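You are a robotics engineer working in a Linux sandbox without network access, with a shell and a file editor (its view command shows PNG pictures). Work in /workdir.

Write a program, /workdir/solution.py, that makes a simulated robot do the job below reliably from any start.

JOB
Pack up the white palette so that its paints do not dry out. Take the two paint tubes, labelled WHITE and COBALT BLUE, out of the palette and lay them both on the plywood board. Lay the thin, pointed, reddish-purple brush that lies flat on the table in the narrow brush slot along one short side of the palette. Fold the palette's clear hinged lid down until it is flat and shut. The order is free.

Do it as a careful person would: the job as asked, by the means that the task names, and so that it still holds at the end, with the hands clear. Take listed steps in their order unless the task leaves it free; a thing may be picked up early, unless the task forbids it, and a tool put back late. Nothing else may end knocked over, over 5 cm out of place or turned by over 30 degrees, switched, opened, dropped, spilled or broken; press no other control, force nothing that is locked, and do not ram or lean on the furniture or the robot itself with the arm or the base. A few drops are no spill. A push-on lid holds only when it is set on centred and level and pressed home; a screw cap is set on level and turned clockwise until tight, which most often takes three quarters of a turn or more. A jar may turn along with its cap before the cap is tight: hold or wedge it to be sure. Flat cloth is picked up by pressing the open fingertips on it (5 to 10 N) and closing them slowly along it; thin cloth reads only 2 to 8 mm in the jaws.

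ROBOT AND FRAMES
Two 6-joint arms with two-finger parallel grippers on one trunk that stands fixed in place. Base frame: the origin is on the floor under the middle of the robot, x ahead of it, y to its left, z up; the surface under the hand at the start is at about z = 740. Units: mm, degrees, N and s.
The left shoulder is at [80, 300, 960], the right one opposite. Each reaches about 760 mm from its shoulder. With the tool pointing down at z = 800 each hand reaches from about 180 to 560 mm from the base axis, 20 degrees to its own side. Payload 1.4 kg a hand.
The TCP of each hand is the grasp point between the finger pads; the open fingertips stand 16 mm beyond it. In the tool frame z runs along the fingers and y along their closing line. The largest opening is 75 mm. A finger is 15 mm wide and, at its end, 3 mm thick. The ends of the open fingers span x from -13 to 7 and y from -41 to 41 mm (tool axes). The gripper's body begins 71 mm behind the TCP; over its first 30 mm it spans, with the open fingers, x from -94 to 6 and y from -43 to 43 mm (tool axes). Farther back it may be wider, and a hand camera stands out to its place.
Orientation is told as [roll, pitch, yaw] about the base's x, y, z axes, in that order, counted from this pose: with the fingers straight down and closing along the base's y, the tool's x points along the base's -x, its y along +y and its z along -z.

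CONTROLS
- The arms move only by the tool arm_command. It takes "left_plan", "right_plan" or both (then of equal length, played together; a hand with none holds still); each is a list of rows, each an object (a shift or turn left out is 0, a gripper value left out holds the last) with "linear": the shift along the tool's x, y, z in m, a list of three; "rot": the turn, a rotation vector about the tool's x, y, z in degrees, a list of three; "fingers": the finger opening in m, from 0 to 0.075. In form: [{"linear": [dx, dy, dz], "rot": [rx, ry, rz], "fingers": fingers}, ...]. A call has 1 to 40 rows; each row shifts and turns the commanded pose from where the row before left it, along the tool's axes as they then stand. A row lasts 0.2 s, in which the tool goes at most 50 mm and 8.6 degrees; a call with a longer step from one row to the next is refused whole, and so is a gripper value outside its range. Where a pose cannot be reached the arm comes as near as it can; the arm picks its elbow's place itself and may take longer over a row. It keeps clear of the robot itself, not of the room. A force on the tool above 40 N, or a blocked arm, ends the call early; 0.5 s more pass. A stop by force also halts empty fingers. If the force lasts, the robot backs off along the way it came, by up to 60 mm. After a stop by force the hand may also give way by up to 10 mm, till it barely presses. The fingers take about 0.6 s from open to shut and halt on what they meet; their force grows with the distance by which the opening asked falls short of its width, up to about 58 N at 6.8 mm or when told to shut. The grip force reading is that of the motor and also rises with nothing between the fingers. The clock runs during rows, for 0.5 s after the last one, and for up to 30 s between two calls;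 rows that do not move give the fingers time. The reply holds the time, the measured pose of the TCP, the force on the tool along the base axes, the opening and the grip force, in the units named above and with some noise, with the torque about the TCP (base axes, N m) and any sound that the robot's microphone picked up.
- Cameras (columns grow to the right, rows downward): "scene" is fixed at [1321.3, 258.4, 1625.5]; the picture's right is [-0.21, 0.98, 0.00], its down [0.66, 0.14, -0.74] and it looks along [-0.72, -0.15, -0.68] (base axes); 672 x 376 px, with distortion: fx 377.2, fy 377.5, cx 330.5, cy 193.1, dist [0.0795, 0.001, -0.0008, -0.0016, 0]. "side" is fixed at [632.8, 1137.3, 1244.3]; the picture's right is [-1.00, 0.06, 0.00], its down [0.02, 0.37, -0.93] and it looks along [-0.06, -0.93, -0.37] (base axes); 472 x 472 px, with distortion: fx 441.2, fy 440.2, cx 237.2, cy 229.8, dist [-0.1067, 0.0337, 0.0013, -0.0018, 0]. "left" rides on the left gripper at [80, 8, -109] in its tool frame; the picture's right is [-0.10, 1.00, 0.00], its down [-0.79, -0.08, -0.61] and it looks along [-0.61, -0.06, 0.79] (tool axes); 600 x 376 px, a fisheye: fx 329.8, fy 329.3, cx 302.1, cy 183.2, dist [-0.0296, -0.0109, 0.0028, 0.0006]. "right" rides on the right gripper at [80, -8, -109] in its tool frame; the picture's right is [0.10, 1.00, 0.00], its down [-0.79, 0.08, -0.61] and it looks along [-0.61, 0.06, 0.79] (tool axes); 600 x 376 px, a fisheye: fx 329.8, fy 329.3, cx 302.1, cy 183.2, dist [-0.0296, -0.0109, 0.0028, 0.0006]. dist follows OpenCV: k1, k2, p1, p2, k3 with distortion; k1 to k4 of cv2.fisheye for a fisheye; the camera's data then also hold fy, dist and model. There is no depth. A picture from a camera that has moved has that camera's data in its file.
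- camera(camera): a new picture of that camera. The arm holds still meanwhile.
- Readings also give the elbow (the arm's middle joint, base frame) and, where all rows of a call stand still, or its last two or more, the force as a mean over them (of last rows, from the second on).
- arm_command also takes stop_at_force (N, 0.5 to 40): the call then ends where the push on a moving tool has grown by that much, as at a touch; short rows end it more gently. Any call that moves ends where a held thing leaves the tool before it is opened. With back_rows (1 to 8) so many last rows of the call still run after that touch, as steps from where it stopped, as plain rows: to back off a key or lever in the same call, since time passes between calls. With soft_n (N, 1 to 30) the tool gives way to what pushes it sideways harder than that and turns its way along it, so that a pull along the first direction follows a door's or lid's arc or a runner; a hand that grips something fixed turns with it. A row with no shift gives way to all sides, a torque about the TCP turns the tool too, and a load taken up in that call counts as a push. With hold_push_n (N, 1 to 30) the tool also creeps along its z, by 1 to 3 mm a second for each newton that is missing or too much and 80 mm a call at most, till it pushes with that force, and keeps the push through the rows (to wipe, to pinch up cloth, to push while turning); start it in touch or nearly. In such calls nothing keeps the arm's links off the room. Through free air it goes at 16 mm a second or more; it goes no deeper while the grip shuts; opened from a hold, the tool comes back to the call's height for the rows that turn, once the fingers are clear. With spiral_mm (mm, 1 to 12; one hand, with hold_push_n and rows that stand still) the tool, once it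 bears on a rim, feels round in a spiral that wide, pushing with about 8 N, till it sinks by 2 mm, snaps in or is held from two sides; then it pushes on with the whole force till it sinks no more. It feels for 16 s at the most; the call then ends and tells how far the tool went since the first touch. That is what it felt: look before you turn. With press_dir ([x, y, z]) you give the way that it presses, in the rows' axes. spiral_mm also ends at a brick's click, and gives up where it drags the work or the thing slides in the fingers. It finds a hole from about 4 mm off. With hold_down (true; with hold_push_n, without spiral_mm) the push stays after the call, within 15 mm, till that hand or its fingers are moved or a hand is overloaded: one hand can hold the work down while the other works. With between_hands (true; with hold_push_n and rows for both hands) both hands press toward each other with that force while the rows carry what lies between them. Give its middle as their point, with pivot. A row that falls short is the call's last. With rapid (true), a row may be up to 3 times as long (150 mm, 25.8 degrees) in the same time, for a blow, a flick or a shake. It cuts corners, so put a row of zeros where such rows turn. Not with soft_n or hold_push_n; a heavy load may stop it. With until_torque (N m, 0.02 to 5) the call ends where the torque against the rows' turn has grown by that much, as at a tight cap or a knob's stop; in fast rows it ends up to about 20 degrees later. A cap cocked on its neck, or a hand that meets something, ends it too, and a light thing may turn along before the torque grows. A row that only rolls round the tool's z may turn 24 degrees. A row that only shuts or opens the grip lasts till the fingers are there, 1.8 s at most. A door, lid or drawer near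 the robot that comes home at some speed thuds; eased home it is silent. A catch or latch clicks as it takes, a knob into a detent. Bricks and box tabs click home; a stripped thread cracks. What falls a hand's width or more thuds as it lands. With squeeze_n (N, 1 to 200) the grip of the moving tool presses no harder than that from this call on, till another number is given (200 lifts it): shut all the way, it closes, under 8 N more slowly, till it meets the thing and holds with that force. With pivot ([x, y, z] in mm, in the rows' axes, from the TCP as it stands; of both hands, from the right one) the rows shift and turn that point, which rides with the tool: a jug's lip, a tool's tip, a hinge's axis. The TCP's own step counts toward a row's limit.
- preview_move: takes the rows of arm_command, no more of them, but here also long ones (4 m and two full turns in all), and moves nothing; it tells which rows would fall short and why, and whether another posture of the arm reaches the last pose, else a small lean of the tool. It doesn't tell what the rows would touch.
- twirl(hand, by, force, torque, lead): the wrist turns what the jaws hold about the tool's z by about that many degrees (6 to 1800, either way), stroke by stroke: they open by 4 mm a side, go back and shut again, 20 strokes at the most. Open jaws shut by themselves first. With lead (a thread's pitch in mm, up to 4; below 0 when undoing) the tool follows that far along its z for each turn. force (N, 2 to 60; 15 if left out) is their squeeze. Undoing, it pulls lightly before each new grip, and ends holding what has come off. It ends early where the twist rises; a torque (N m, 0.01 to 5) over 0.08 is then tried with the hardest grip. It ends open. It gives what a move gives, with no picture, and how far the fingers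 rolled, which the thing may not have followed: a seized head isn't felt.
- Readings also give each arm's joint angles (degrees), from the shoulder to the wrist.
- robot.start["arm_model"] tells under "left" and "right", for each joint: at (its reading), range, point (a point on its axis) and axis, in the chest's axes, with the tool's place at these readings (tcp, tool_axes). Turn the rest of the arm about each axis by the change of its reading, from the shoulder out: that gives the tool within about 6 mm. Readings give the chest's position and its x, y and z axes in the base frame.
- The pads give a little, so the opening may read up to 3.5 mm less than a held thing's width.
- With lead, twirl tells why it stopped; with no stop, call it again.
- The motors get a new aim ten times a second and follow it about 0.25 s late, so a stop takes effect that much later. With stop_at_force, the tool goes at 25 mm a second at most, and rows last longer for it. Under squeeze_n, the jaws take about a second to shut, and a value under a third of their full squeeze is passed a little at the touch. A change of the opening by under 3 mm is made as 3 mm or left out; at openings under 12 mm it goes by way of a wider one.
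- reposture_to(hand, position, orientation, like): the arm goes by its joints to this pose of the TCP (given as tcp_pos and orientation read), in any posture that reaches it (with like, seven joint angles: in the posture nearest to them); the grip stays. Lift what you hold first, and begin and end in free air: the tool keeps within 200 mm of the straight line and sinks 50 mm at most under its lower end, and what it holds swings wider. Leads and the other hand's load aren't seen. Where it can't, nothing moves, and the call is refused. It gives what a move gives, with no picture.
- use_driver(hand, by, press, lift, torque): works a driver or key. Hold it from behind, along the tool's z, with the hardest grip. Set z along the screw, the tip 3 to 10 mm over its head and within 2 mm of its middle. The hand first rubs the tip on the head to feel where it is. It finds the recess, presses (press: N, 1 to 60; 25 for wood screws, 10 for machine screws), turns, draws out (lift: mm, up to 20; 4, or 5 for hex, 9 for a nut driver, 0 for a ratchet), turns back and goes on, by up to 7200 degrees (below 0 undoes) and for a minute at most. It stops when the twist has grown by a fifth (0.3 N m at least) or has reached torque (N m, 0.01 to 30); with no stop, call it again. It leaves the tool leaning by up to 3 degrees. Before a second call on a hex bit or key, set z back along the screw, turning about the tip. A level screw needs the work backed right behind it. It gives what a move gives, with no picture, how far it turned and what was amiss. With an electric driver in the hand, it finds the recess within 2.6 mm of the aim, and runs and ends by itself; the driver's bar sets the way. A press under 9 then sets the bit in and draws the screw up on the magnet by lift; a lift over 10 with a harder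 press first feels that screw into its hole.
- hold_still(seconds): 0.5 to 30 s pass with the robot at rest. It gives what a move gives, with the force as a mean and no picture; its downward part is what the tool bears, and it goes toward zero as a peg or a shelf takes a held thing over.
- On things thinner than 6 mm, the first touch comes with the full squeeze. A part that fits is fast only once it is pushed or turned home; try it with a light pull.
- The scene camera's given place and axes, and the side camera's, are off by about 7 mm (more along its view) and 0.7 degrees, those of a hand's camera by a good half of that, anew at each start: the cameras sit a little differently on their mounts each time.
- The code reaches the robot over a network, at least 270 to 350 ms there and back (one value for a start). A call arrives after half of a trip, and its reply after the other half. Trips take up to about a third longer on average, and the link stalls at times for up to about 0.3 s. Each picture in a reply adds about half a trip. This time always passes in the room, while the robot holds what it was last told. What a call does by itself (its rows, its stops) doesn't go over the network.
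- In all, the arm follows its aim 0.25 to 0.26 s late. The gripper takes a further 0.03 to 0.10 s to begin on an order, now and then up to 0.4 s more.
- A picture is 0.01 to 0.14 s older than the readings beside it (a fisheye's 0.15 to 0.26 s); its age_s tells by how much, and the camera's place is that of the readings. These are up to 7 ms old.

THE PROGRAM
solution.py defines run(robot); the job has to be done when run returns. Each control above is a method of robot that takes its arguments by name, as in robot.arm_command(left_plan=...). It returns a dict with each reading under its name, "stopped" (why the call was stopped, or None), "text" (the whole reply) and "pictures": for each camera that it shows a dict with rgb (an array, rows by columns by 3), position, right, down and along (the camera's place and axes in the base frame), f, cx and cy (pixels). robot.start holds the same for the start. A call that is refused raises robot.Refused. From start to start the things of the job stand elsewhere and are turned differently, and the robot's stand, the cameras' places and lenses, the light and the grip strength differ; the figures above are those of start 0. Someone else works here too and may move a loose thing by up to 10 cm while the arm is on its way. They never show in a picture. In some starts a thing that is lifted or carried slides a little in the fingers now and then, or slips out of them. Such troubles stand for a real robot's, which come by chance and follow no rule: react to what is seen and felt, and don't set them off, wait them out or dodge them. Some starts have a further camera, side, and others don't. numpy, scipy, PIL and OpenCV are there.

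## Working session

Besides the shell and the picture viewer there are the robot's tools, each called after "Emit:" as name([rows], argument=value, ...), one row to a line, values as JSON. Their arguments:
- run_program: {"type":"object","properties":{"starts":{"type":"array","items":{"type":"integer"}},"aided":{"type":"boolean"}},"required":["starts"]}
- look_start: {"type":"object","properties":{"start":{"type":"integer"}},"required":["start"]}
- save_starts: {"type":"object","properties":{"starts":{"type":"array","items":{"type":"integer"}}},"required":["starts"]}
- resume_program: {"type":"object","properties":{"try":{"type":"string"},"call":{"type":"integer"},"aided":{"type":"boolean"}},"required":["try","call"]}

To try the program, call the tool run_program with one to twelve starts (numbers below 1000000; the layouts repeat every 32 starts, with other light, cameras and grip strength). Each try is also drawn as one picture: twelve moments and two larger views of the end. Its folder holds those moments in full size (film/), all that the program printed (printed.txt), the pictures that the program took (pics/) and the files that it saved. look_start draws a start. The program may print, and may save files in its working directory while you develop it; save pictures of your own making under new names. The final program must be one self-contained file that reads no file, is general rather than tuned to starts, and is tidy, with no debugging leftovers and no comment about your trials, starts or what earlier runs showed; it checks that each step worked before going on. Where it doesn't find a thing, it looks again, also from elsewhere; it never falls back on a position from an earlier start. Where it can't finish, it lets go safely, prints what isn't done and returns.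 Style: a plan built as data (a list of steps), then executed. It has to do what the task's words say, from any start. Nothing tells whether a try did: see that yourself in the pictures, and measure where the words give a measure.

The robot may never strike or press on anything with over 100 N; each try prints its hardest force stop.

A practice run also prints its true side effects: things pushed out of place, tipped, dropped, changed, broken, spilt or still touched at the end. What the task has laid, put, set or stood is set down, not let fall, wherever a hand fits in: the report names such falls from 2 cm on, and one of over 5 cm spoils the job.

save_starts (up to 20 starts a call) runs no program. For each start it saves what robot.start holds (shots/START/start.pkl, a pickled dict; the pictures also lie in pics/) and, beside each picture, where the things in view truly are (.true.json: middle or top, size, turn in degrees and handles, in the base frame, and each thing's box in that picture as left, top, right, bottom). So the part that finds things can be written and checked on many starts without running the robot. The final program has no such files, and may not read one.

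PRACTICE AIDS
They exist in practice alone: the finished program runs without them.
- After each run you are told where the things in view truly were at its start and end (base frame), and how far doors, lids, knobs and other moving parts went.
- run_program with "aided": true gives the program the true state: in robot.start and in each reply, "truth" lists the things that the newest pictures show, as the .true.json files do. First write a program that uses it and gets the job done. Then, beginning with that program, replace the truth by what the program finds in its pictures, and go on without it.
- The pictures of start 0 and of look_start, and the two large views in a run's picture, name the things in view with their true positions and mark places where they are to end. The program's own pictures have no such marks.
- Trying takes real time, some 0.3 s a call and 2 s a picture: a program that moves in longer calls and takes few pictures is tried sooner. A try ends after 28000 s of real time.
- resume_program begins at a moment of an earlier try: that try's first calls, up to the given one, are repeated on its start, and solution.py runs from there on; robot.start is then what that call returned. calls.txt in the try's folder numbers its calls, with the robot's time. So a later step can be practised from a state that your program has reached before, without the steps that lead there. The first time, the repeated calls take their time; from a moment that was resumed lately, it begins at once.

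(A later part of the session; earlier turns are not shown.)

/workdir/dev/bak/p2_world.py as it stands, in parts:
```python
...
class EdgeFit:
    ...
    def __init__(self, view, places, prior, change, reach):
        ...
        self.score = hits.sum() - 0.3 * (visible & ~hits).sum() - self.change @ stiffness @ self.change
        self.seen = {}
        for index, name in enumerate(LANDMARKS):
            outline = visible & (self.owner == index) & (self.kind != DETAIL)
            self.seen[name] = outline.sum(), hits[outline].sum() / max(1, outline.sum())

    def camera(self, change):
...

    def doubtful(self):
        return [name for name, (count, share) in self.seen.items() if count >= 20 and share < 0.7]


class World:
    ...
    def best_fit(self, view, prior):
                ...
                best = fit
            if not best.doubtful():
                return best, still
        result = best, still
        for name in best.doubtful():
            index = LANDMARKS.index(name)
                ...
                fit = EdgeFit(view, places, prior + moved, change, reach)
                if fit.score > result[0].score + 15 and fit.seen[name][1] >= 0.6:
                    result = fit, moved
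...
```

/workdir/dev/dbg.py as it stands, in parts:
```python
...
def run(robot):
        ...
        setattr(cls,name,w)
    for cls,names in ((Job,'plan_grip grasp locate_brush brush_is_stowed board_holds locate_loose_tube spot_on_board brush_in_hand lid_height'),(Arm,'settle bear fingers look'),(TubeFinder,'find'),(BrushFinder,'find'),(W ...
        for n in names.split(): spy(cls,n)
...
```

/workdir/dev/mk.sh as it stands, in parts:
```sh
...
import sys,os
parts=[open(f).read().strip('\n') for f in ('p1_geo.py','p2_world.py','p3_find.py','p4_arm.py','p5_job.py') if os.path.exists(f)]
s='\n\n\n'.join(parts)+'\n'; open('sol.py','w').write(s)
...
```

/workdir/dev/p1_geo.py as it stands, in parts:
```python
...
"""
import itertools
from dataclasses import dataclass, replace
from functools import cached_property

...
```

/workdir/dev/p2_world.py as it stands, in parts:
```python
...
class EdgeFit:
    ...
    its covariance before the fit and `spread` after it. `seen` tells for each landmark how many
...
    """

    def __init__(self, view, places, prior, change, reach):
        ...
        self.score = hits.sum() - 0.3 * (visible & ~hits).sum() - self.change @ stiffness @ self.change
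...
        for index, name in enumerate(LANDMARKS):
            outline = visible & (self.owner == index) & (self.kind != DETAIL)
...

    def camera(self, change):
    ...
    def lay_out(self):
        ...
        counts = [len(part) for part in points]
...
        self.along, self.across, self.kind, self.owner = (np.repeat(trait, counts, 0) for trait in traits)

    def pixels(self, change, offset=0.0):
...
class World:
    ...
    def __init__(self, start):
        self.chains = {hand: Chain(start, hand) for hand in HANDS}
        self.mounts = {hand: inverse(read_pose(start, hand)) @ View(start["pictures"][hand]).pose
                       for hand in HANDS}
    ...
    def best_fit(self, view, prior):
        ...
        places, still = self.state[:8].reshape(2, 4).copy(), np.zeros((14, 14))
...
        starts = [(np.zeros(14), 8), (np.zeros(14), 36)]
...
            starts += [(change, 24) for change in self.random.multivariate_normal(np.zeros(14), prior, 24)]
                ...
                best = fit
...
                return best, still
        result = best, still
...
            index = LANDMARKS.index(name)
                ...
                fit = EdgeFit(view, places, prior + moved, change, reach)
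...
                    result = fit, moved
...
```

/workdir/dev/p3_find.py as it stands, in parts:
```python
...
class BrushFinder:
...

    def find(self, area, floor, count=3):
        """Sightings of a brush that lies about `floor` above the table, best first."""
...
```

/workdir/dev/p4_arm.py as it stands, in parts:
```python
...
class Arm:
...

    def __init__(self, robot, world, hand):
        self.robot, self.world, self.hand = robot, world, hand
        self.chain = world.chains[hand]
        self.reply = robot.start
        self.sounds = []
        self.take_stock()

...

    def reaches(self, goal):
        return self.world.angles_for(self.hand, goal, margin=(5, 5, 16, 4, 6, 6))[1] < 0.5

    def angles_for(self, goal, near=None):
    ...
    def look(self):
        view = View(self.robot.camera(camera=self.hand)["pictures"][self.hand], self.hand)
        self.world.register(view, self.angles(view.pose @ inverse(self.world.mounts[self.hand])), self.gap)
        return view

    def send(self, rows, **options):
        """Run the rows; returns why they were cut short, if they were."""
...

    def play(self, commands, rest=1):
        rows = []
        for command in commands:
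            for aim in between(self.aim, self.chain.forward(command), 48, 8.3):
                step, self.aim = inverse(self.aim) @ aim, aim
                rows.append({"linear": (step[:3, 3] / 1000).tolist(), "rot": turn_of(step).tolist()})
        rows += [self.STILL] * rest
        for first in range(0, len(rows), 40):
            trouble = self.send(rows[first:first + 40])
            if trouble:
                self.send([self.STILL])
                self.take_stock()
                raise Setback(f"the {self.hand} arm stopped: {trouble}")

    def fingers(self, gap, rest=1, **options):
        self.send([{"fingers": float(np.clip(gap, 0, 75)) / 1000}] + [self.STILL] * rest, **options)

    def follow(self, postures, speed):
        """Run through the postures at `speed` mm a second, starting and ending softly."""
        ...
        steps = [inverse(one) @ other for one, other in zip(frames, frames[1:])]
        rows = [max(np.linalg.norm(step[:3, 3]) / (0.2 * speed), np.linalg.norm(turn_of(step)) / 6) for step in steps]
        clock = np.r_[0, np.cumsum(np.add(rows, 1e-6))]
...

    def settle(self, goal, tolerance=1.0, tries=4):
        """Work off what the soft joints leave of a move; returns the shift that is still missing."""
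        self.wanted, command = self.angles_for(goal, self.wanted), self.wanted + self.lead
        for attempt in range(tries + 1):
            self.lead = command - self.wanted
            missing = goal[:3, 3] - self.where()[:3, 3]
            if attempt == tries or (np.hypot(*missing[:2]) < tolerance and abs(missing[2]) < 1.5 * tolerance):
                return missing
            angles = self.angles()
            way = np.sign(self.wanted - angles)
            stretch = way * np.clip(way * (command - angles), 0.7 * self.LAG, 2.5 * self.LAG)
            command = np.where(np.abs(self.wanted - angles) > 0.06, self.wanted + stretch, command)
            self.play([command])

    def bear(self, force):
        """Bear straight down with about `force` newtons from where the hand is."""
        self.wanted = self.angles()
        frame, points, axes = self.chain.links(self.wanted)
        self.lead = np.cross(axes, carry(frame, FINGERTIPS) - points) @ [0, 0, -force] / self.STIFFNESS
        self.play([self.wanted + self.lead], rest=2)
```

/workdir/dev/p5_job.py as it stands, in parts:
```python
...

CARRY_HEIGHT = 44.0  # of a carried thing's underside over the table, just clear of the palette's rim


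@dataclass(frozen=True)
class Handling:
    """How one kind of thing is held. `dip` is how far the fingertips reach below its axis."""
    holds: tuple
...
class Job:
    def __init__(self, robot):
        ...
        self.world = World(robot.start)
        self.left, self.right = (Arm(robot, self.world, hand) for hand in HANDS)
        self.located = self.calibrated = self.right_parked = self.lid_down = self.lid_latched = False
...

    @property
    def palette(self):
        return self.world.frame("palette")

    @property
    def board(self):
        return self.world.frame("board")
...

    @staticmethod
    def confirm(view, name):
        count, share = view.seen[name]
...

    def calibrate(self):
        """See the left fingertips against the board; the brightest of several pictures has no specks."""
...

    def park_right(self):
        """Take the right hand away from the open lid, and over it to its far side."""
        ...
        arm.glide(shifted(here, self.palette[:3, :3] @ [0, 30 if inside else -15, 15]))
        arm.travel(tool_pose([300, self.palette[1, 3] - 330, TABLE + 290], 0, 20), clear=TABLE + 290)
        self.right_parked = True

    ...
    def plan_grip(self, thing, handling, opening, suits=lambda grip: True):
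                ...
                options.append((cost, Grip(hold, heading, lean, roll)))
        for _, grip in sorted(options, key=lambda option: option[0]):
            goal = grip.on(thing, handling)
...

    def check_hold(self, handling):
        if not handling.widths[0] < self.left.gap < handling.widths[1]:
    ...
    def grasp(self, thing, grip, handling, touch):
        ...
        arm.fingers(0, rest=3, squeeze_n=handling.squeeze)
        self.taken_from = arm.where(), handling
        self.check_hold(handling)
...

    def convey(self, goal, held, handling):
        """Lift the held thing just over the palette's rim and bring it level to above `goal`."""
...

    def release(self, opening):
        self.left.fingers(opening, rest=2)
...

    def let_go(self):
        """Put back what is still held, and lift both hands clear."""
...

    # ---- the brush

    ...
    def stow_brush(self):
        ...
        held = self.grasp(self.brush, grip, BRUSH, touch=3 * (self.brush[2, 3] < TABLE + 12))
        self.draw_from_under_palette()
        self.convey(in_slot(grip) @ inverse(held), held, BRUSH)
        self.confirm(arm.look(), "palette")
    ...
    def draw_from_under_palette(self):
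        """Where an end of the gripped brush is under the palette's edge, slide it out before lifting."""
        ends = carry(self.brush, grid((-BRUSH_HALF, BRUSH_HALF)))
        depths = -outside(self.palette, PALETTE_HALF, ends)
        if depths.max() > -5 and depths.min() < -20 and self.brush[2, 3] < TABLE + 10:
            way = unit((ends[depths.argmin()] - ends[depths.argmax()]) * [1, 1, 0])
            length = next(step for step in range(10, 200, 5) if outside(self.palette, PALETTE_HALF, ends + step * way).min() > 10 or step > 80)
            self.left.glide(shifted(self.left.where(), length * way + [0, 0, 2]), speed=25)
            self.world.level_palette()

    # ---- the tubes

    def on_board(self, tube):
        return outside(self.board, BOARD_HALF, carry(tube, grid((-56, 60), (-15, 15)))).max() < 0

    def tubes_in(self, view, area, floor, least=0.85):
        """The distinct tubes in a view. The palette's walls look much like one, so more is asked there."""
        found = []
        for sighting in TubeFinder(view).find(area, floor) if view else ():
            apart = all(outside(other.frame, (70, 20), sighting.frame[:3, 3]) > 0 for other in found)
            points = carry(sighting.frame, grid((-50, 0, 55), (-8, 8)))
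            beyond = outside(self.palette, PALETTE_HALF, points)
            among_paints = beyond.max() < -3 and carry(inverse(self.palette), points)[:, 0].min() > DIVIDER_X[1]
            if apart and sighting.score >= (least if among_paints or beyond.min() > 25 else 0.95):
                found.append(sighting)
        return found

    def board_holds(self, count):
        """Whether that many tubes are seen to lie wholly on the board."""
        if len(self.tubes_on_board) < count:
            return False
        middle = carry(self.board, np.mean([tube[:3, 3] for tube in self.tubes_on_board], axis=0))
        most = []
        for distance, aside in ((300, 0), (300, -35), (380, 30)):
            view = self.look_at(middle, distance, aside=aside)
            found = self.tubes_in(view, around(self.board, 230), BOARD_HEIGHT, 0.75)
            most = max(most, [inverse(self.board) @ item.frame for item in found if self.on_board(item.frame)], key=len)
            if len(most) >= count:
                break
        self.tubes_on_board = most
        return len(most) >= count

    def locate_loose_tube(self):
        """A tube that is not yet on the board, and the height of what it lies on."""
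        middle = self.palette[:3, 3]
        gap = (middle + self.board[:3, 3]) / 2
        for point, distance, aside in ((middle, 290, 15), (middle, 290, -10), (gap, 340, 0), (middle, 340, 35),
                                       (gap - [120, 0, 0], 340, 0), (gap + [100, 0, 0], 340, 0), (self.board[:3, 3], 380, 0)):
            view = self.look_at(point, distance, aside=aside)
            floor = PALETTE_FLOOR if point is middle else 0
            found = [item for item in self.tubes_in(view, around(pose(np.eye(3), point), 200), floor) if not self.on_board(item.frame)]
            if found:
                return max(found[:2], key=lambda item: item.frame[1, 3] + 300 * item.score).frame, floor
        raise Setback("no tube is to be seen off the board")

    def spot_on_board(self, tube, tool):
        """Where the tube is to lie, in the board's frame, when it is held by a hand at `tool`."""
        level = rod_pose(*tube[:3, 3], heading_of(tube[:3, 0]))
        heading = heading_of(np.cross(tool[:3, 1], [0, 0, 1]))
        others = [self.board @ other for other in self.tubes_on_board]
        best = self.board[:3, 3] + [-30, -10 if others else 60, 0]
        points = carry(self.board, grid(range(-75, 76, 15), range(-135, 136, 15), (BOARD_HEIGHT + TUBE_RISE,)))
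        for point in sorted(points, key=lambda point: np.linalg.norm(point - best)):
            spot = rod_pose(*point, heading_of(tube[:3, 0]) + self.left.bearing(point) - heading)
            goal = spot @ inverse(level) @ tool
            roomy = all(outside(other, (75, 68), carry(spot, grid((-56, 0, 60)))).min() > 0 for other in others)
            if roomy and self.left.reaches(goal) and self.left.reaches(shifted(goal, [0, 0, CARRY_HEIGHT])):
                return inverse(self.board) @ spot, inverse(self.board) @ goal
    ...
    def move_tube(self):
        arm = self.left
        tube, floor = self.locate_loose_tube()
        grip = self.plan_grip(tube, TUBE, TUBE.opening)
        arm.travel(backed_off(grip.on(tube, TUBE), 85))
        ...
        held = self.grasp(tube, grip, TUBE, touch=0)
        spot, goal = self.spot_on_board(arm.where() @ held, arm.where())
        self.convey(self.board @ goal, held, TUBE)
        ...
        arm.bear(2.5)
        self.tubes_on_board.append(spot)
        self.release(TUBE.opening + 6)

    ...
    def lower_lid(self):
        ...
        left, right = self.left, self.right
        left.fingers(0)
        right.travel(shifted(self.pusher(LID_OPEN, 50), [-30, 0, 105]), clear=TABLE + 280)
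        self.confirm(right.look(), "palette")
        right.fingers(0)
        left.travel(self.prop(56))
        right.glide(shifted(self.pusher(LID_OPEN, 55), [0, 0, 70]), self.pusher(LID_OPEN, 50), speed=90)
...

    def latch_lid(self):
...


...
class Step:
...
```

View /workdir/dev/sc2.png

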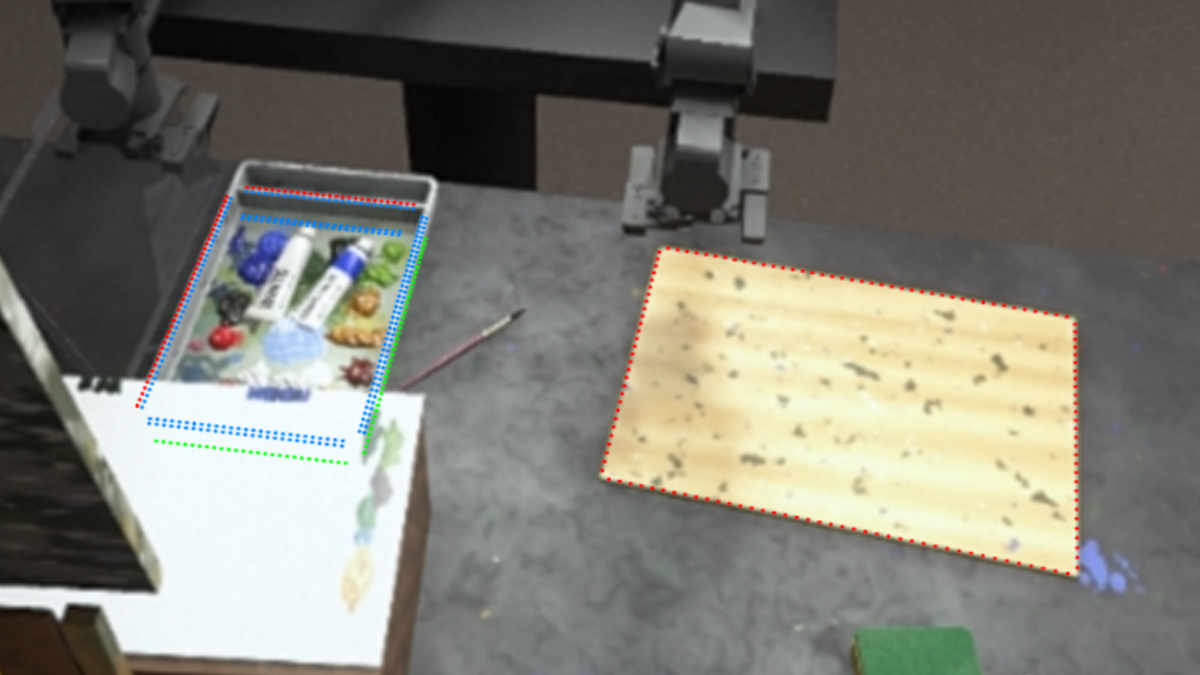

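```bash
cd /workdir/dev; mkdir -p bak; cp p*.py bak/; python - <<'E'
import re
def sub(f,a,b):
    s=open(f).read(); assert s.count(a)==1,(f,a,s.count(a)); open(f,'w').write(s.replace(a,b))
f='p2_world.py'
sub(f,'''    outline points were in view and which share of them lay on an edge.
''','''    outline points were in view and which share of them lay on an edge. `doubtful` names the
    landmarks that fit badly, as a whole or along one side.
''')
sub(f,'''        self.seen = {}
        for index, name in enumerate(LANDMARKS):
            outline = visible & (self.owner == index) & (self.kind != DETAIL)
            self.seen[name] = outline.sum(), hits[outline].sum() / max(1, outline.sum())
''','''        self.seen, self.doubtful = {}, []
        for index, name in enumerate(LANDMARKS):
            outline = visible & (self.owner == index) & (self.kind != DETAIL)
            self.seen[name] = count, share = outline.sum(), hits[outline].sum() / max(1, outline.sum())
            tops = outline & (self.kind == OUTLINE)
            shown, met = np.bincount(self.edge[tops]), np.bincount(self.edge[tops], hits[tops])
            if count >= 20 and (share < 0.7 or ((shown >= 10) & (met < 0.3 * shown)).any()):
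                self.doubtful.append(name)
''')
sub(f,'''        self.along, self.across, self.kind, self.owner = (np.repeat(trait, counts, 0) for trait in traits)
''','''        self.edge = np.repeat(np.arange(len(edges)), counts)
        self.along, self.across, self.kind, self.owner = (np.repeat(trait, counts, 0) for trait in traits)
''')
sub(f,'''
    def doubtful(self):
        return [name for name, (count, share) in self.seen.items() if count >= 20 and share < 0.7]
''','')
sub(f,'''        starts = [(np.zeros(14), 8), (np.zeros(14), 36)]
        if view.hand and np.trace(prior[:3, :3]) > 2:''','''        if not view.hand:
            return EdgeFit(view, places, prior, np.zeros(14), 5), still
        starts = [(np.zeros(14), 8), (np.zeros(14), 36)]
        if np.trace(prior[:3, :3]) > 2:''')
sub(f,"if not best.doubtful():","if not best.doubtful:")
sub(f,"for name in best.doubtful():","for name in best.doubtful:")
sub(f,"if fit.score > result[0].score + 15 and fit.seen[name][1] >= 0.6:","if fit.score > result[0].score + 15 and name not in fit.doubtful and fit.seen[name][0] >= 20:")
E
./mk.sh; cat > t17.py <<'E'
from rp import *
for s in range(40):
    st=load(s); T=truth(s); W=World(st)
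    views=[View(st['pictures'][c]) for c in ('scene','side') if c in st['pictures']]
    for n in LANDMARKS: W.put(n,spot_landmark(views[0],n,WORK_AREA)[1:])
    p=T['palette'][0]; b=T['plywood drawing board'][0]; out=[]
    for v in views:
        W.register(v); out.append((np.r_[W.state[:2]-p['centre'][:2],W.state[2]-p['yaw']+90,W.state[3],W.state[4:6]-b['centre'][:2]].round(0).astype(int).tolist(),round(v.seen['palette'][1],2)))
    print(s,*[f'{a} {b}' for a,b in out])
E
python t17.py
```

```text
0 [-6, -13, 1, 0, -10, -10] 0.74 [-6, -5, 0, 0, -6, -3] 0.62
1 [-4, 1, 0, 0, -2, 1] 0.93 [-3, -1, 0, 0, -2, -1] 0.39
2 [-5, -11, 0, 0, 2, -7] 0.75 [7, -7, 0, 0, 14, -3] 0.43
3 [-4, 7, 1, 0, -4, 9] 0.74 [-2, 2, 0, 0, -2, 4] 0.48
4 [0, 0, 0, 0, 1, 1] 0.75 [-2, -3, 0, 0, -1, -2] 0.46
5 [-37, -14, 0, 0, -3, -12] 0.53 [-33, -6, 0, 0, 2, -5] 0.25
6 [3, -21, 0, 0, 7, -14] 0.93 [2, -16, 0, 0, 4, -9] 0.47
7 [-10, -1, 0, 0, -4, 4] 0.91 [-7, -1, 0, 0, -3, 3] 0.49
8 [0, 4, 0, 0, -1, 5] 0.45 [0, 0, 0, 0, 0, 1] 0.57
9 [4, 6, 0, 0, 7, 7] 0.62 [-1, 3, 0, 0, 1, 4] 0.43
10 [-2, -5, 0, 0, 3, 0] 0.57 [0, 0, 0, 0, 0, 3] 0.51
11 [-17, -12, 0, 0, -8, -7] 0.74 [-17, -12, 0, 0, -3, -6] 0.3
12 [-1, -12, 1, 0, -1, -8] 0.74 [0, -5, 0, 0, -1, -2] 0.68
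13 [0, 0, 0, 0, 3, 2] 0.78 [-1, 0, 0, 0, 1, 1] 0.47
14 [-1, -1, 0, 0, 2, 2] 0.48 [-1, -2, 0, 0, 2, 0] 0.39
15 [5, -2, 0, 0, 6, 4] 0.93 [0, -1, 0, 0, 2, 3] 0.43
16 [8, -7, 1, 0, 5, -5] 0.74 [8, -7, 0, 0, 7, -5] 0.43
17 [-8, 1, 0, 0, -5, 1] 0.7 [-7, 1, 0, 0, -4, 2] 0.48
18 [2, -4, 0, 0, 10, 3] 0.78 [-1, -6, 0, 1, 2, 0] 0.49
19 [-7, -18, 0, 0, -4, -13] 0.82 [-6, -9, 0, 0, -3, -5] 0.68
20 [-15, -1, -1, 0, -8, 1] 0.55 [-10, -2, 0, 0, -5, 0] 0.42
21 [-9, -2, 0, 0, -4, 1] 0.74 [-6, -3, 1, 0, -4, 0] 0.5
22 [-4, -6, 0, 0, 3, -3] 0.72 [2, -5, 0, 1, 3, -1] 0.42
23 [0, 1, 0, 0, 0, 2] 0.73 [-1, -2, 0, 0, -1, -2] 0.39
24 [2, -15, 0, 0, 3, -9] 0.84 [3, -8, 0, 0, 4, -5] 0.43
25 [-17, 10, 0, 0, -13, 10] 0.47 [-9, 8, 0, 0, -5, 9] 0.46
26 [-6, -9, 0, 0, 2, -5] 0.6 [-1, 0, 0, 1, 0, 1] 0.43
27 [-6, -7, 0, 0, -3, -4] 0.78 [-6, -6, 0, 0, -3, -4] 0.43
28 [-14, 4, 1, 0, -8, 6] 0.74 [-9, 3, 0, 1, -5, 5] 0.48
29 [-1, -12, 0, 0, 0, -6] 0.65 [-2, -3, 0, 0, -2, 1] 0.5
30 [-3, -31, 1, 0, -5, -24] 0.77 [-8, -31, 1, 0, -11, -24] 0.2
31 [5, -16, 1, 0, 7, -12] 0.72 [5, -15, 1, 0, 6, -11] 0.39
32 [5, -10, 0, 0, 5, -6] 0.79 [2, -5, 0, 0, 3, -1] 0.41
33 [7, 7, 0, 0, 8, 9] 0.79 [3, 6, 0, 0, 4, 8] 0.15
34 [2, 9, 0, 0, 4, 11] 0.54 [-1, 6, 0, 0, -2, 7] 0.49
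35 [-20, -17, 0, 0, -17, -13] 0.74 [-14, -11, 0, 0, -12, -7] 0.49
36 [-8, -7, -1, 0, 1, -2] 0.96 [-7, -4, 0, 0, -3, 0] 0.66
37 [-18, -7, 0, 0, -11, -3] 0.76 [-14, -4, 0, 0, -9, 0] 0.48
38 [-9, -17, 1, 0, -7, -12] 0.93 [-9, -10, 1, 0, -6, -5] 0.35
39 [2, 0, 0, 0, 3, -1] 0.83 [-1, -6, 0, 0, -2, -6] 0.51
```

```bash
cd /workdir/dev; cat > ed.py <<'E'
def sub(f,a,b):
    s=open(f).read(); assert s.count(a)==1,(f,a,s.count(a)); open(f,'w').write(s.replace(a,b))
def span(f,a,z,b):
    """replace from the start of a up to (not including) z"""
    s=open(f).read(); assert s.count(a)==1,(f,a,s.count(a)); i=s.index(a); j=s.index(z,i+1) if z else len(s); open(f,'w').write(s[:i]+b+s[j:])
E
python - <<'E'
from ed import *
f='p4_arm.py'
sub(f,'''    def __init__(self, robot, world, hand):
        self.robot, self.world, self.hand = robot, world, hand
        self.chain = world.chains[hand]
        self.reply = robot.start
        self.sounds = []
''','''    def __init__(self, robot, world, hand, sounds):
        self.robot, self.world, self.hand, self.sounds = robot, world, hand, sounds
        self.chain = world.chains[hand]
        self.reply = robot.start
''')
sub(f,'''    def reaches(self, goal):
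        return self.world.angles_for(self.hand, goal, margin=(5, 5, 16, 4, 6, 6))[1] < 0.5
''','''    def reaches(self, goal, bend=16):
        """Whether the arm gets there with its elbow still bent by `bend`."""
        return self.world.angles_for(self.hand, goal, margin=(5, 5, bend, 4, 6, 6))[1] < 0.5
''')
sub(f,'''        view = View(self.robot.camera(camera=self.hand)["pictures"][self.hand], self.hand)
''','''        view = View(self.listen(self.robot.camera(camera=self.hand))["pictures"][self.hand], self.hand)
''')
span(f,'''    def send(self, rows''','''    def play(''','''    def listen(self, reply):
        self.sounds += [line for line in reply["text"].splitlines() if line.startswith("heard")]
        return reply

    def send(self, rows, **options):
        """Run the rows; returns why they were cut short, if they were."""
        try:
            self.reply = self.listen(self.robot.arm_command(**{self.hand + "_plan": rows}, **options))
        except self.robot.Refused as refusal:
            raise Setback(f"the {self.hand} arm refused a move: {refusal}")
        return self.reply["stopped"] or ("out of reach" if "out of reach" in self.reply["text"] else None)

''')
span(f,'''    def play(''','''    def fingers(''','''    def play(self, commands, rest=1):
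        """Command the postures, one for each row."""
        aims = [self.aim]
        for command in commands:
            aims += between(aims[-1], self.chain.forward(command), 48, 8.3)
        aims += aims[-1:] * rest
        for first in range(0, len(aims) - 1, 40):
            part = aims[first:first + 41]
            steps = [inverse(one) @ other for one, other in zip(part, part[1:])]
            trouble = self.send([{"linear": (step[:3, 3] / 1000).tolist(), "rot": turn_of(step).tolist()}
                                 for step in steps])
            self.aim = part[-1]
            if trouble:
                self.send([self.STILL])
                self.take_stock()
                raise Setback(f"the {self.hand} arm stopped: {trouble}")

''')
span(f,'''        rows = [max(np.linalg.norm(step[:3, 3]) / (0.2''','''        pace = ''','''        rows = np.max([[np.linalg.norm(step[:3, 3]) / (0.2 * speed) for step in steps],
                       [np.linalg.norm(turn_of(step)) / 6 for step in steps],
                       np.abs(np.diff(postures[:, :3], axis=0)).max(1) * 25 / speed], axis=0)
        clock = np.r_[0, np.cumsum(rows + 1e-6)]
        count = int(clock[-1]) + 3
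''')
span(f,'''    def settle(''','''    def bear(''','''    def settle(self, goal, tolerance=1.0, tries=4):
        """Work off what the soft joints leave of a move; returns the shift that is still missing."""
        self.wanted, command = self.angles_for(goal, self.wanted), self.wanted + self.lead
        for attempt in range(tries + 1):
            self.lead = command - self.wanted
            missing = goal[:3, 3] - self.where()[:3, 3]
            if attempt == tries or (np.hypot(*missing[:2]) < tolerance and abs(missing[2]) < 2.5 * tolerance):
                return missing
            angles = self.angles()
            way = np.sign(self.wanted - angles)
            stretch = way * np.clip(way * (command - angles), 0.7 * self.LAG, 2.5 * self.LAG)
            before, command = command, np.where(np.abs(self.wanted - angles) > 0.06, self.wanted + stretch, command)
            self.play(np.linspace(before, command, 4)[1:])

''')
span(f,'''    def bear(''',None,'''    def bear(self, force):
        """Bear straight down with about `force` newtons; returns the height of the fingertips."""
        before, self.wanted = self.wanted + self.lead, self.angles()
        frame, points, axes = self.chain.links(self.wanted)
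        self.lead = np.cross(axes, carry(frame, FINGERTIPS) - points) @ [0, 0, -force] / self.STIFFNESS
        self.play(np.linspace(before, self.wanted + self.lead, 3)[1:], rest=2)
        return carry(self.where(), FINGERTIPS)[2]
''')
E
for r in 008_start1 009_start9 009_start2 009_start29; do grep -n "A.bear" ../runs/$r/trace.txt | tail -5 | cut -c1-120; echo; done; python - <<'E'
from common import *
L=readlog('../runs/009_start2')
for i,(n,k,o) in enumerate(L):
    if i and n!='camera' and o['stopped']: print(i,o['text'][:900]); break
print([o['text'] for n,k,o in L if n=='camera'][3])
E
```

```text
64:85 A.bear 2.5 None gap 28.4 push 0.91 tip [448.8, 374.4, 747.3] [] 
74:111 A.bear 4 None gap 0.0 push 3.73 tip [429.8, 65.6, 796.4] [] 
75:112 A.bear 10 None gap 0.0 push 9.11 tip [429.4, 65.4, 793.9] [] 
76:113 A.bear 16 None gap 0.0 push 11.87 tip [428.8, 65.3, 786.7] ['heard: click'] 
77:114 A.bear 3 None gap 0.0 push 2.69 tip [430.4, 66.7, 789.1] ['heard: click'] 

74:106 A.bear 4 None gap 0.0 push 3.88 tip [424.4, 12.8, 795.0] [] 
75:107 A.bear 10 None gap 0.0 push 8.58 tip [424.3, 12.3, 792.2] [] 
76:108 A.bear 16 None gap 0.0 push 13.2 tip [423.6, 11.9, 787.1] [] 
77:109 A.bear 21 None gap 0.0 push 19.55 tip [422.6, 11.8, 782.2] ['heard: click'] 
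78:110 A.bear 3 None gap 0.0 push 3.63 tip [424.7, 14.2, 786.3] ['heard: click'] 

108:157 A.bear 21 None gap 0.0 push 20.49 tip [405.0, 48.7, 791.2] [] 
109:158 A.bear 26 None gap 0.0 push 25.71 tip [402.6, 47.5, 788.6] [] 
110:159 A.bear 30 None gap 0.0 push 29.05 tip [401.1, 45.8, 783.0] [] 
111:160 A.bear 34 None gap 0.0 push 34.83 tip [400.8, 44.9, 782.1] [] 
112:161 A.bear 3 None gap 0.0 push 4.45 tip [407.1, 51.0, 794.6] [] 

62:79 A.bear 2.5 None gap 26.7 push 2.55 tip [565.2, 345.8, 746.9] [] 
74:107 A.bear 4 None gap 0.0 push 4.23 tip [476.7, 13.2, 794.6] [] 
75:108 A.bear 10 None gap 0.0 push 9.19 tip [475.7, 13.5, 790.9] [] 
76:109 A.bear 16 None gap 0.0 push 12.87 tip [473.4, 13.5, 782.1] ['heard: click'] 
77:110 A.bear 3 None gap 0.0 push 4.19 tip [476.7, 14.0, 786.3] ['heard: click'] 

56 time: 106.1
left_tcp_pos: [399.1, 379.2, 800.9]
left_orientation: [4.3, -12.4, 17.1]
left_force: [0.8, -0.4, -0.4]
left_wrist_torque: [-0.02, 0.03, 0.03]
left_finger_gap: 10.5
left_grasp_force: 0.1
left_joint angles: [-11.2, 26.9, 0.0, 113.6, 27.6, 95.6, 5.8]
left_elbow: [196.9, 327.1, 1195.0]
right_tcp_pos: [298.5, -367.6, 1029.0]
right_orientation: [0.0, -20.0, -0.1]
right_force: [0.3, 0.0, 1.3]
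right_wrist_torque: [-0.02, 0.07, 0.05]
right_finger_gap: 75.0
right_grasp_force: 0.0
right_joint angles: [-16.9, -12.7, 0.0, 104.4, 69.1, 84.3, -15.9]
right_elbow: [24.0, -289.0, 1218.3]
left joints allow a turn about the tool's z of: [130.0, -110.0]
chest position: [0.0, -0.1, 959.9]
chest axes: [[1.0, 0.0, 0.0], [0.0, 1.0, 0.0], [0.0, 0.0, 1.0]]
stopped in row 22 (left hand): the held thing left the tool; the commanded pose is now the measured one
taken
```

```bash
cd /workdir/dev; python - <<'E'
from ed import *
f='p3_find.py'
sub(f,'''    def find(self, area, floor, count=3):''','''    def slide(self, frame):
        """How far a held brush lies ahead of `frame`, by where its handle ends; 0 if that is hidden."""
        xs = FERRULE_X + np.arange(-35, 35, 0.5)
        across = unit(np.cross(frame[:3, 0], self.view.pose[:3, 3] - frame[:3, 3]))
        points = carry(frame, grid(xs))[:, None] + np.arange(-5, 5.1, 0.5)[:, None] * across
        purple = self.view.read(self.purple, points).max(1)
        fall = np.correlate(purple, np.repeat([1, -1], 12) / 12, "valid")
        return xs[fall.argmax() + 12] - FERRULE_X if fall.max() > 0.25 else 0.0

    def find(self, area, floor, count=3):''')

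f='p5_job.py'
sub(f,'''CARRY_HEIGHT = 44.0  # of a carried thing's underside over the table, just clear of the palette's rim


''','')
span(f,'''    """How one kind of thing is held.''','''@dataclass(frozen=True)
class Grip''','''    """How one kind of thing is handled."""
    holds: tuple  # places along it for the fingers, the best first
    rise: float  # of its axis over what it lies on
    dip: float  # how far the fingertips reach below its axis
    opening: float
    squeeze: float
    widths: tuple  # the least and the greatest opening that can mean a hold
    heights: tuple  # of its underside over the table while it is carried, at first and at last


BRUSH = Handling((0, -15, 18, -30, 34), BRUSH_RISE, dip=3.5, opening=24, squeeze=25, widths=(2, 11), heights=(47, 47))
TUBE = Handling((14, 24, 2), TUBE_RISE, dip=8, opening=42, squeeze=15, widths=(14, 38), heights=(53, 36))


''')
span(f,'''        self.left, self.right = (Arm''','''    @property
    def palette''','''        self.sounds = []
        self.left, self.right = (Arm(robot, self.world, hand, self.sounds) for hand in HANDS)
        self.located = self.calibrated = self.right_parked = self.lid_down = self.lid_latched = False
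        self.brush = None  # where it was last seen or laid
        self.laid_tubes = {}  # by name, in the board's frame
        self.unchecked_spot = None  # where a tube was to be laid, until that place has been looked at
        self.taken_from = None  # the hand's pose when it took what it now holds

''')
span(f,'''    @staticmethod
    def confirm''','''    def calibrate''','''    def confirm(self, view, name):
        """Make sure that the view showed the landmark; if it did not, search for it anew."""
        count, share = view.seen[name]
        if count < 12 or share < 0.5:
            self.locate_landmarks([name])
            raise Setback(f"the {name} is not where it was expected")

    def locate_landmarks(self, names=LANDMARKS):
        cameras = [name for name in ("scene", "side") if name in self.robot.start["pictures"]]
        views = [View(self.robot.camera(camera=name)["pictures"][name]) for name in cameras]
        for name in names:
            spots = (spot_landmark(view, name, WORK_AREA) for view in views)
            place = next((place for score, *place in spots if score > {"palette": 0.35, "board": 0.12}[name]), None)
            if place is None:
                raise Setback(f"the {name} is not to be seen")
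            self.world.put(name, place)
        for view in views:
            self.world.register(view)
        self.located = True

''')
sub(f,'''        arm.travel(tool_pose([300, self.palette[1, 3] - 330, TABLE + 290], 0, 20), clear=TABLE + 290)
''','''        arm.travel(self.lookout, clear=TABLE + 290)
''')
sub(f,'''    def park_right(self):''','''    @property
    def lookout(self):
        """A pose of the right hand beyond the open lid, from which its camera sees the palette."""
        return tool_pose(carry(self.palette, [-170, -270, 290]), 45, 20)

    def park_right(self):''')
span(f,'''        for _, grip in sorted(options''','''    def check_hold''','''        options.sort(key=lambda option: option[0])
        for bend, choice in ((38, options[:150]), (16, options)):
            for _, grip in choice:
                goal = grip.on(thing, handling)
                if (not fouls(self.palette, goal, opening) and arm.reaches(goal, bend)
                        and arm.reaches(shifted(goal, [0, 0, handling.heights[0]]), bend) and suits(grip)):
                    return grip
        raise Setback("there is no way to grip the thing where it lies")

''')
sub(f,"self.taken_from = arm.where(), handling","self.taken_from = arm.where()")
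span(f,'''    def convey(''','''    def release(''','''    def convey(self, goal, held, handling, sideways=(0, 0)):
        """Lift the held thing just over the palette's rim and bring it level to above `goal`."""
        arm, (first, last) = self.left, handling.heights

        def lifted(tool, height):
            return shifted(tool, [0, 0, max(12, TABLE + height + handling.rise - (tool @ held)[2, 3])])

        up, end = shifted(lifted(arm.where(), first), [*sideways, 0]), lifted(goal, last)
        arm.glide(up, speed=45)
        arm.settle(up, 2, tries=2)
        self.check_hold(handling)
        way = between(up, at_height(end, up[2, 3]), 20, 6)
        over_palette = [tool for tool in way if outside(self.palette, PALETTE_HALF, (tool @ held)[:3, 3]) < 80]
        arm.glide(*over_palette[-1:], end, speed=90)
        self.check_hold(handling)

''')
span(f,'''    def let_go(''','''    # ---- the brush''','''    def put_back(self):
        """Set down what is still held where it was taken from."""
        arm, origin = self.left, self.taken_from
        if origin is None:
            return
        if arm.gap > 2:
            arm.glide(at_height(origin, max(arm.where()[2, 3], origin[2, 3])), origin)
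        self.release(arm.gap + 8)

    def hands_are_clear(self):
        return self.taken_from is None and all(arm.where()[2, 3] > TABLE + 100 for arm in (self.left, self.right))

    def clear_hands(self):
        self.put_back()
        for arm in (self.left, self.right):
            here = arm.where()
            if here[2, 3] < TABLE + 110:
                arm.glide(backed_off(here, TABLE + 130 - here[2, 3]), speed=90)

''')
span(f,'''        self.draw_from_under_palette()
''','''    # ---- the tubes''','''        ends = carry(self.brush, grid((-BRUSH_HALF, BRUSH_HALF)))
        beyond = outside(self.palette, PALETTE_HALF, ends)
        beside_palette = beyond.max() > 20 and self.brush[2, 3] < TABLE + 12
        if beside_palette and beyond.min() < 0:
            self.free_brush(unit((ends[beyond.argmax()] - ends[beyond.argmin()]) * [1, 1, 0]))
            return
        away = beside_palette * 8 * unit((self.brush - self.palette)[:2, 3])
        self.convey(in_slot(grip) @ inverse(held), held, BRUSH, away)
        view = arm.look()
        self.confirm(view, "palette")
        slide = BrushFinder(view).slide(view.pose @ inverse(self.world.mount(arm.hand)) @ held)
        held = shifted(held, held[:3, 0] * slide * (abs(slide) > 2.5))
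        self.brush = in_slot(grip)
        goal = self.brush @ inverse(held)
        arm.glide(shifted(goal, [0, 0, 30]))
        arm.settle(shifted(goal, [0, 0, 30]))
        arm.glide(goal, speed=25)
        arm.settle(goal, 1.5, tries=2)
        self.release(14)

    def free_brush(self, way):
        """Tilt a brush whose end is under the palette, so that the palette slides off it, and lay it aside."""
        arm, start = self.left, self.left.where()
        arm.glide(shifted(start, [0, 0, 34]), shifted(start, 35 * way + [0, 0, 34]), speed=25)
        arm.glide(shifted(start, 50 * way + [0, 0, 3]), speed=25)
        self.brush = shifted(self.brush, 50 * way)
        self.world.level_palette()
        self.release(BRUSH.opening)

''')
span(f,'''    def tubes_in(''','''    def spot_on_board(''','''    def board_holds(self, count):
        """Whether that many tubes have been seen to lie wholly on the board."""
        for distance, aside in ((240, 0), (300, -30), (380, 30)):
            if self.unchecked_spot is None:
                break
            view = self.look_at((self.board @ self.unchecked_spot)[:3, 3], distance, aside=aside)
            if view is None:
                continue
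            finder = TubeFinder(view)
            expected = finder.refine(self.board @ self.unchecked_spot, BOARD_HEIGHT)
            found = [item for item in finder.find(around(self.board, 230), BOARD_HEIGHT) if item.score > 0.75]
            for item in found + [expected] * int(expected.score > 0.55):
                spot = inverse(self.board) @ item.frame
                new = all(outside(other, (70, 20), spot[:3, 3]) > 0 for other in self.laid_tubes.values())
                if new and item.name not in self.laid_tubes and self.on_board(item.frame):
                    self.laid_tubes[item.name], self.unchecked_spot = spot, None
        self.unchecked_spot = None
        return len(self.laid_tubes) >= count

    def doubt_about(self, tube):
        """The palette's walls look much like a tube, so more is asked of a sighting that is near them."""
        points = carry(inverse(self.palette) @ tube, grid((-50, 0, 55), (-8, 8)))
        beyond = outside(np.eye(4), PALETTE_HALF, points)
        among_paints = beyond.max() < -3 and points[:, 0].min() > DIVIDER_X[1]
        return 0.0 if among_paints or beyond.min() > 25 else 0.1

    def locate_loose_tube(self, everywhere=True):
        """A tube that is not on the board, and the height of what it lies on; None if none is seen.

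        A sighting counts if it is clear, or if it is fair and a view from elsewhere agrees with it.
        """
        lookouts = [(0, 0, 290, 15), (0, 0, 290, -10), (0.5, 0, 340, 0), (0, 0, 340, 35),
                    (0.5, -120, 340, 0), (0.5, 100, 340, 0), (1, 0, 380, 0)]
        fair = []
        for toward_board, ahead, distance, aside in lookouts if everywhere else lookouts[:2]:
            point = self.palette[:3, 3] + toward_board * (self.board - self.palette)[:3, 3] + [ahead, 0, 0]
            view = self.look_at(point, distance, aside=aside)
            if view is None:
                continue
            if not toward_board:
                self.confirm(view, "palette")
            floor = 0 if toward_board else PALETTE_FLOOR + self.palette[2, 3] - TABLE
            found = [item for item in TubeFinder(view).find(around(pose(np.eye(3), point), 200), floor)
                     if item.score > 0.72 + self.doubt_about(item.frame) and not self.on_board(item.frame)]
            sure = [item for item in found if item.score > 0.85 + self.doubt_about(item.frame)
                    or any(np.abs((item.frame - other.frame)[:2] @ [50, 0, 0, 1]).max() < 5 for other in fair)]
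            if sure:
                return max(sure, key=lambda item: item.frame[1, 3] + 300 * item.score).frame, floor
            fair += found
        return None

    def palette_is_free_of_tubes(self):
        return self.board_holds(2) or self.locate_loose_tube(everywhere=False) is None

''')
sub(f,"for other in self.tubes_on_board]","for other in self.laid_tubes.values()]")
sub(f,"self.left.reaches(goal) and self.left.reaches(shifted(goal, [0, 0, CARRY_HEIGHT])):","all(self.left.reaches(shifted(goal, [0, 0, lift]), 38) for lift in (0, 50)):")
sub(f,'''        tube, floor = self.locate_loose_tube()
''','''        found = self.locate_loose_tube()
        if found is None:
            raise Setback("no tube is to be seen off the board")
        tube, floor = found
''')
sub(f,'''        spot, goal = self.spot_on_board(''','''        self.unchecked_spot, goal = self.spot_on_board(''')
sub(f,'''        self.tubes_on_board.append(spot)
''','')
sub(f,'''        left.fingers(0)
        right.travel(shifted(''','''        left.fingers(0)
        self.sounds.clear()
        right.travel(self.lookout, clear=TABLE + 280)
        self.confirm(right.look(), "palette")
        right.travel(shifted(''')
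span(f,'''    def latch_lid(''',None,'''    def latch_lid(self):
        """Press on the lid's free edge, harder each time, until it clicks or stays down."""
        arm = self.right

        def clicked():
            return any("click" in sound for sound in self.sounds)

        arm.glide(self.pusher(0, 50, 205), self.pusher(0, 25, 208), self.pusher(0, 9, 208), speed=30)
        resting = arm.bear(4)
        for force in range(8, 36, 3):
            if clicked():
                break
            if arm.bear(force) < TABLE + RIM_HEIGHT - 0.3 * force:
                raise Setback("the lid is not under the fingers")
        self.lid_latched = arm.bear(3) < resting - 5.5 or clicked()
        arm.glide(backed_off(arm.where(), 80))


@dataclass(frozen=True)
class Step:
    """`act` is tried until `check` finds the goal met, provided that the goals in `needs` are met."""
    goal: str
    check: object
    act: object
    needs: tuple = ()
    tries: int = 3


FOUND, CALIBRATED, PARKED = "palette and board found", "left hand calibrated", "right hand clear of the lid"
EMPTIED, STOWED, FOLDED = "no tube left in the palette", "brush in its slot", "lid folded down"

PLAN = [
    Step(FOUND, lambda job: job.located, Job.locate_landmarks),
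    Step(CALIBRATED, lambda job: job.calibrated, Job.calibrate, needs=(FOUND,)),
    Step(PARKED, lambda job: job.right_parked, Job.park_right, needs=(CALIBRATED,)),
    Step("one tube on the board", lambda job: job.board_holds(1), Job.move_tube, needs=(PARKED,), tries=5),
    Step("both tubes on the board", lambda job: job.board_holds(2), Job.move_tube, needs=(PARKED,), tries=4),
    Step(EMPTIED, Job.palette_is_free_of_tubes, Job.move_tube, needs=(PARKED,)),
    Step(STOWED, Job.brush_is_stowed, Job.stow_brush, needs=(PARKED,), tries=7),
    Step(FOLDED, lambda job: job.lid_down, Job.lower_lid, needs=(EMPTIED, STOWED)),
    Step("lid latched", lambda job: job.lid_latched, Job.latch_lid, needs=(FOLDED,)),
    Step("hands clear", Job.hands_are_clear, Job.clear_hands),
]


def achieve(job, step):
    for attempt in range(step.tries + 1):
        try:
            if step.check(job):
                return True
            if attempt < step.tries:
                step.act(job)
        except Setback as trouble:
            print(f"{step.goal}: {trouble}")
            with suppress(Setback):
                job.clear_hands()
    return False


def run(robot):
    job, done = Job(robot), set()
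    for step in PLAN:
        if done.issuperset(step.needs) and achieve(job, step):
            done.add(step.goal)
    missing = [step.goal for step in PLAN if step.goal not in done]
    print("Not done: " + "; ".join(missing) if missing else "Done.")
''')
sub('p1_geo.py','import itertools\n','import itertools\nfrom contextlib import suppress\n')
sub('dbg.py',"(BrushFinder,'find')","(BrushFinder,'find slide')")
E
./mk.sh dbg.py; python -c "import sol"; python - <<'E'
from rp import *
for s in (0,1,2,5,17):
    st=load(s); W=World(st); T=truth(s); p=T['palette'][0]; P=flat_pose(*p['centre'][:2],0)
    g=tool_pose(carry(P,[-170,-270,290]),45,20); a,m=W.angles_for('right',g); print(s,p['centre'],st['right_tcp_pos'],a.round(),round(m,2))
E
```

```text
0 [550.0, -130.0, 756.0] [389.9, -223.7, 885.2] [-20.  11.  80.  80.  72. -63.] 0.0
1 [499.0, -31.0, 756.0] [379.1, -407.9, 885.0] [ -3.  -6.  98.  74.  75. -46.] 0.0
2 [449.0, -31.0, 756.0] [378.8, -406.7, 883.8] [ -3. -16. 106.  76.  75. -47.] 0.0
5 [449.0, -131.0, 756.0] [386.8, -220.6, 884.4] [-28.  -8. 100.  83.  71. -72.] 0.0
17 [549.0, -31.0, 756.0] [376.1, -405.7, 885.0] [ -2.   5.  87.  74.  75. -45.] 0.0
```

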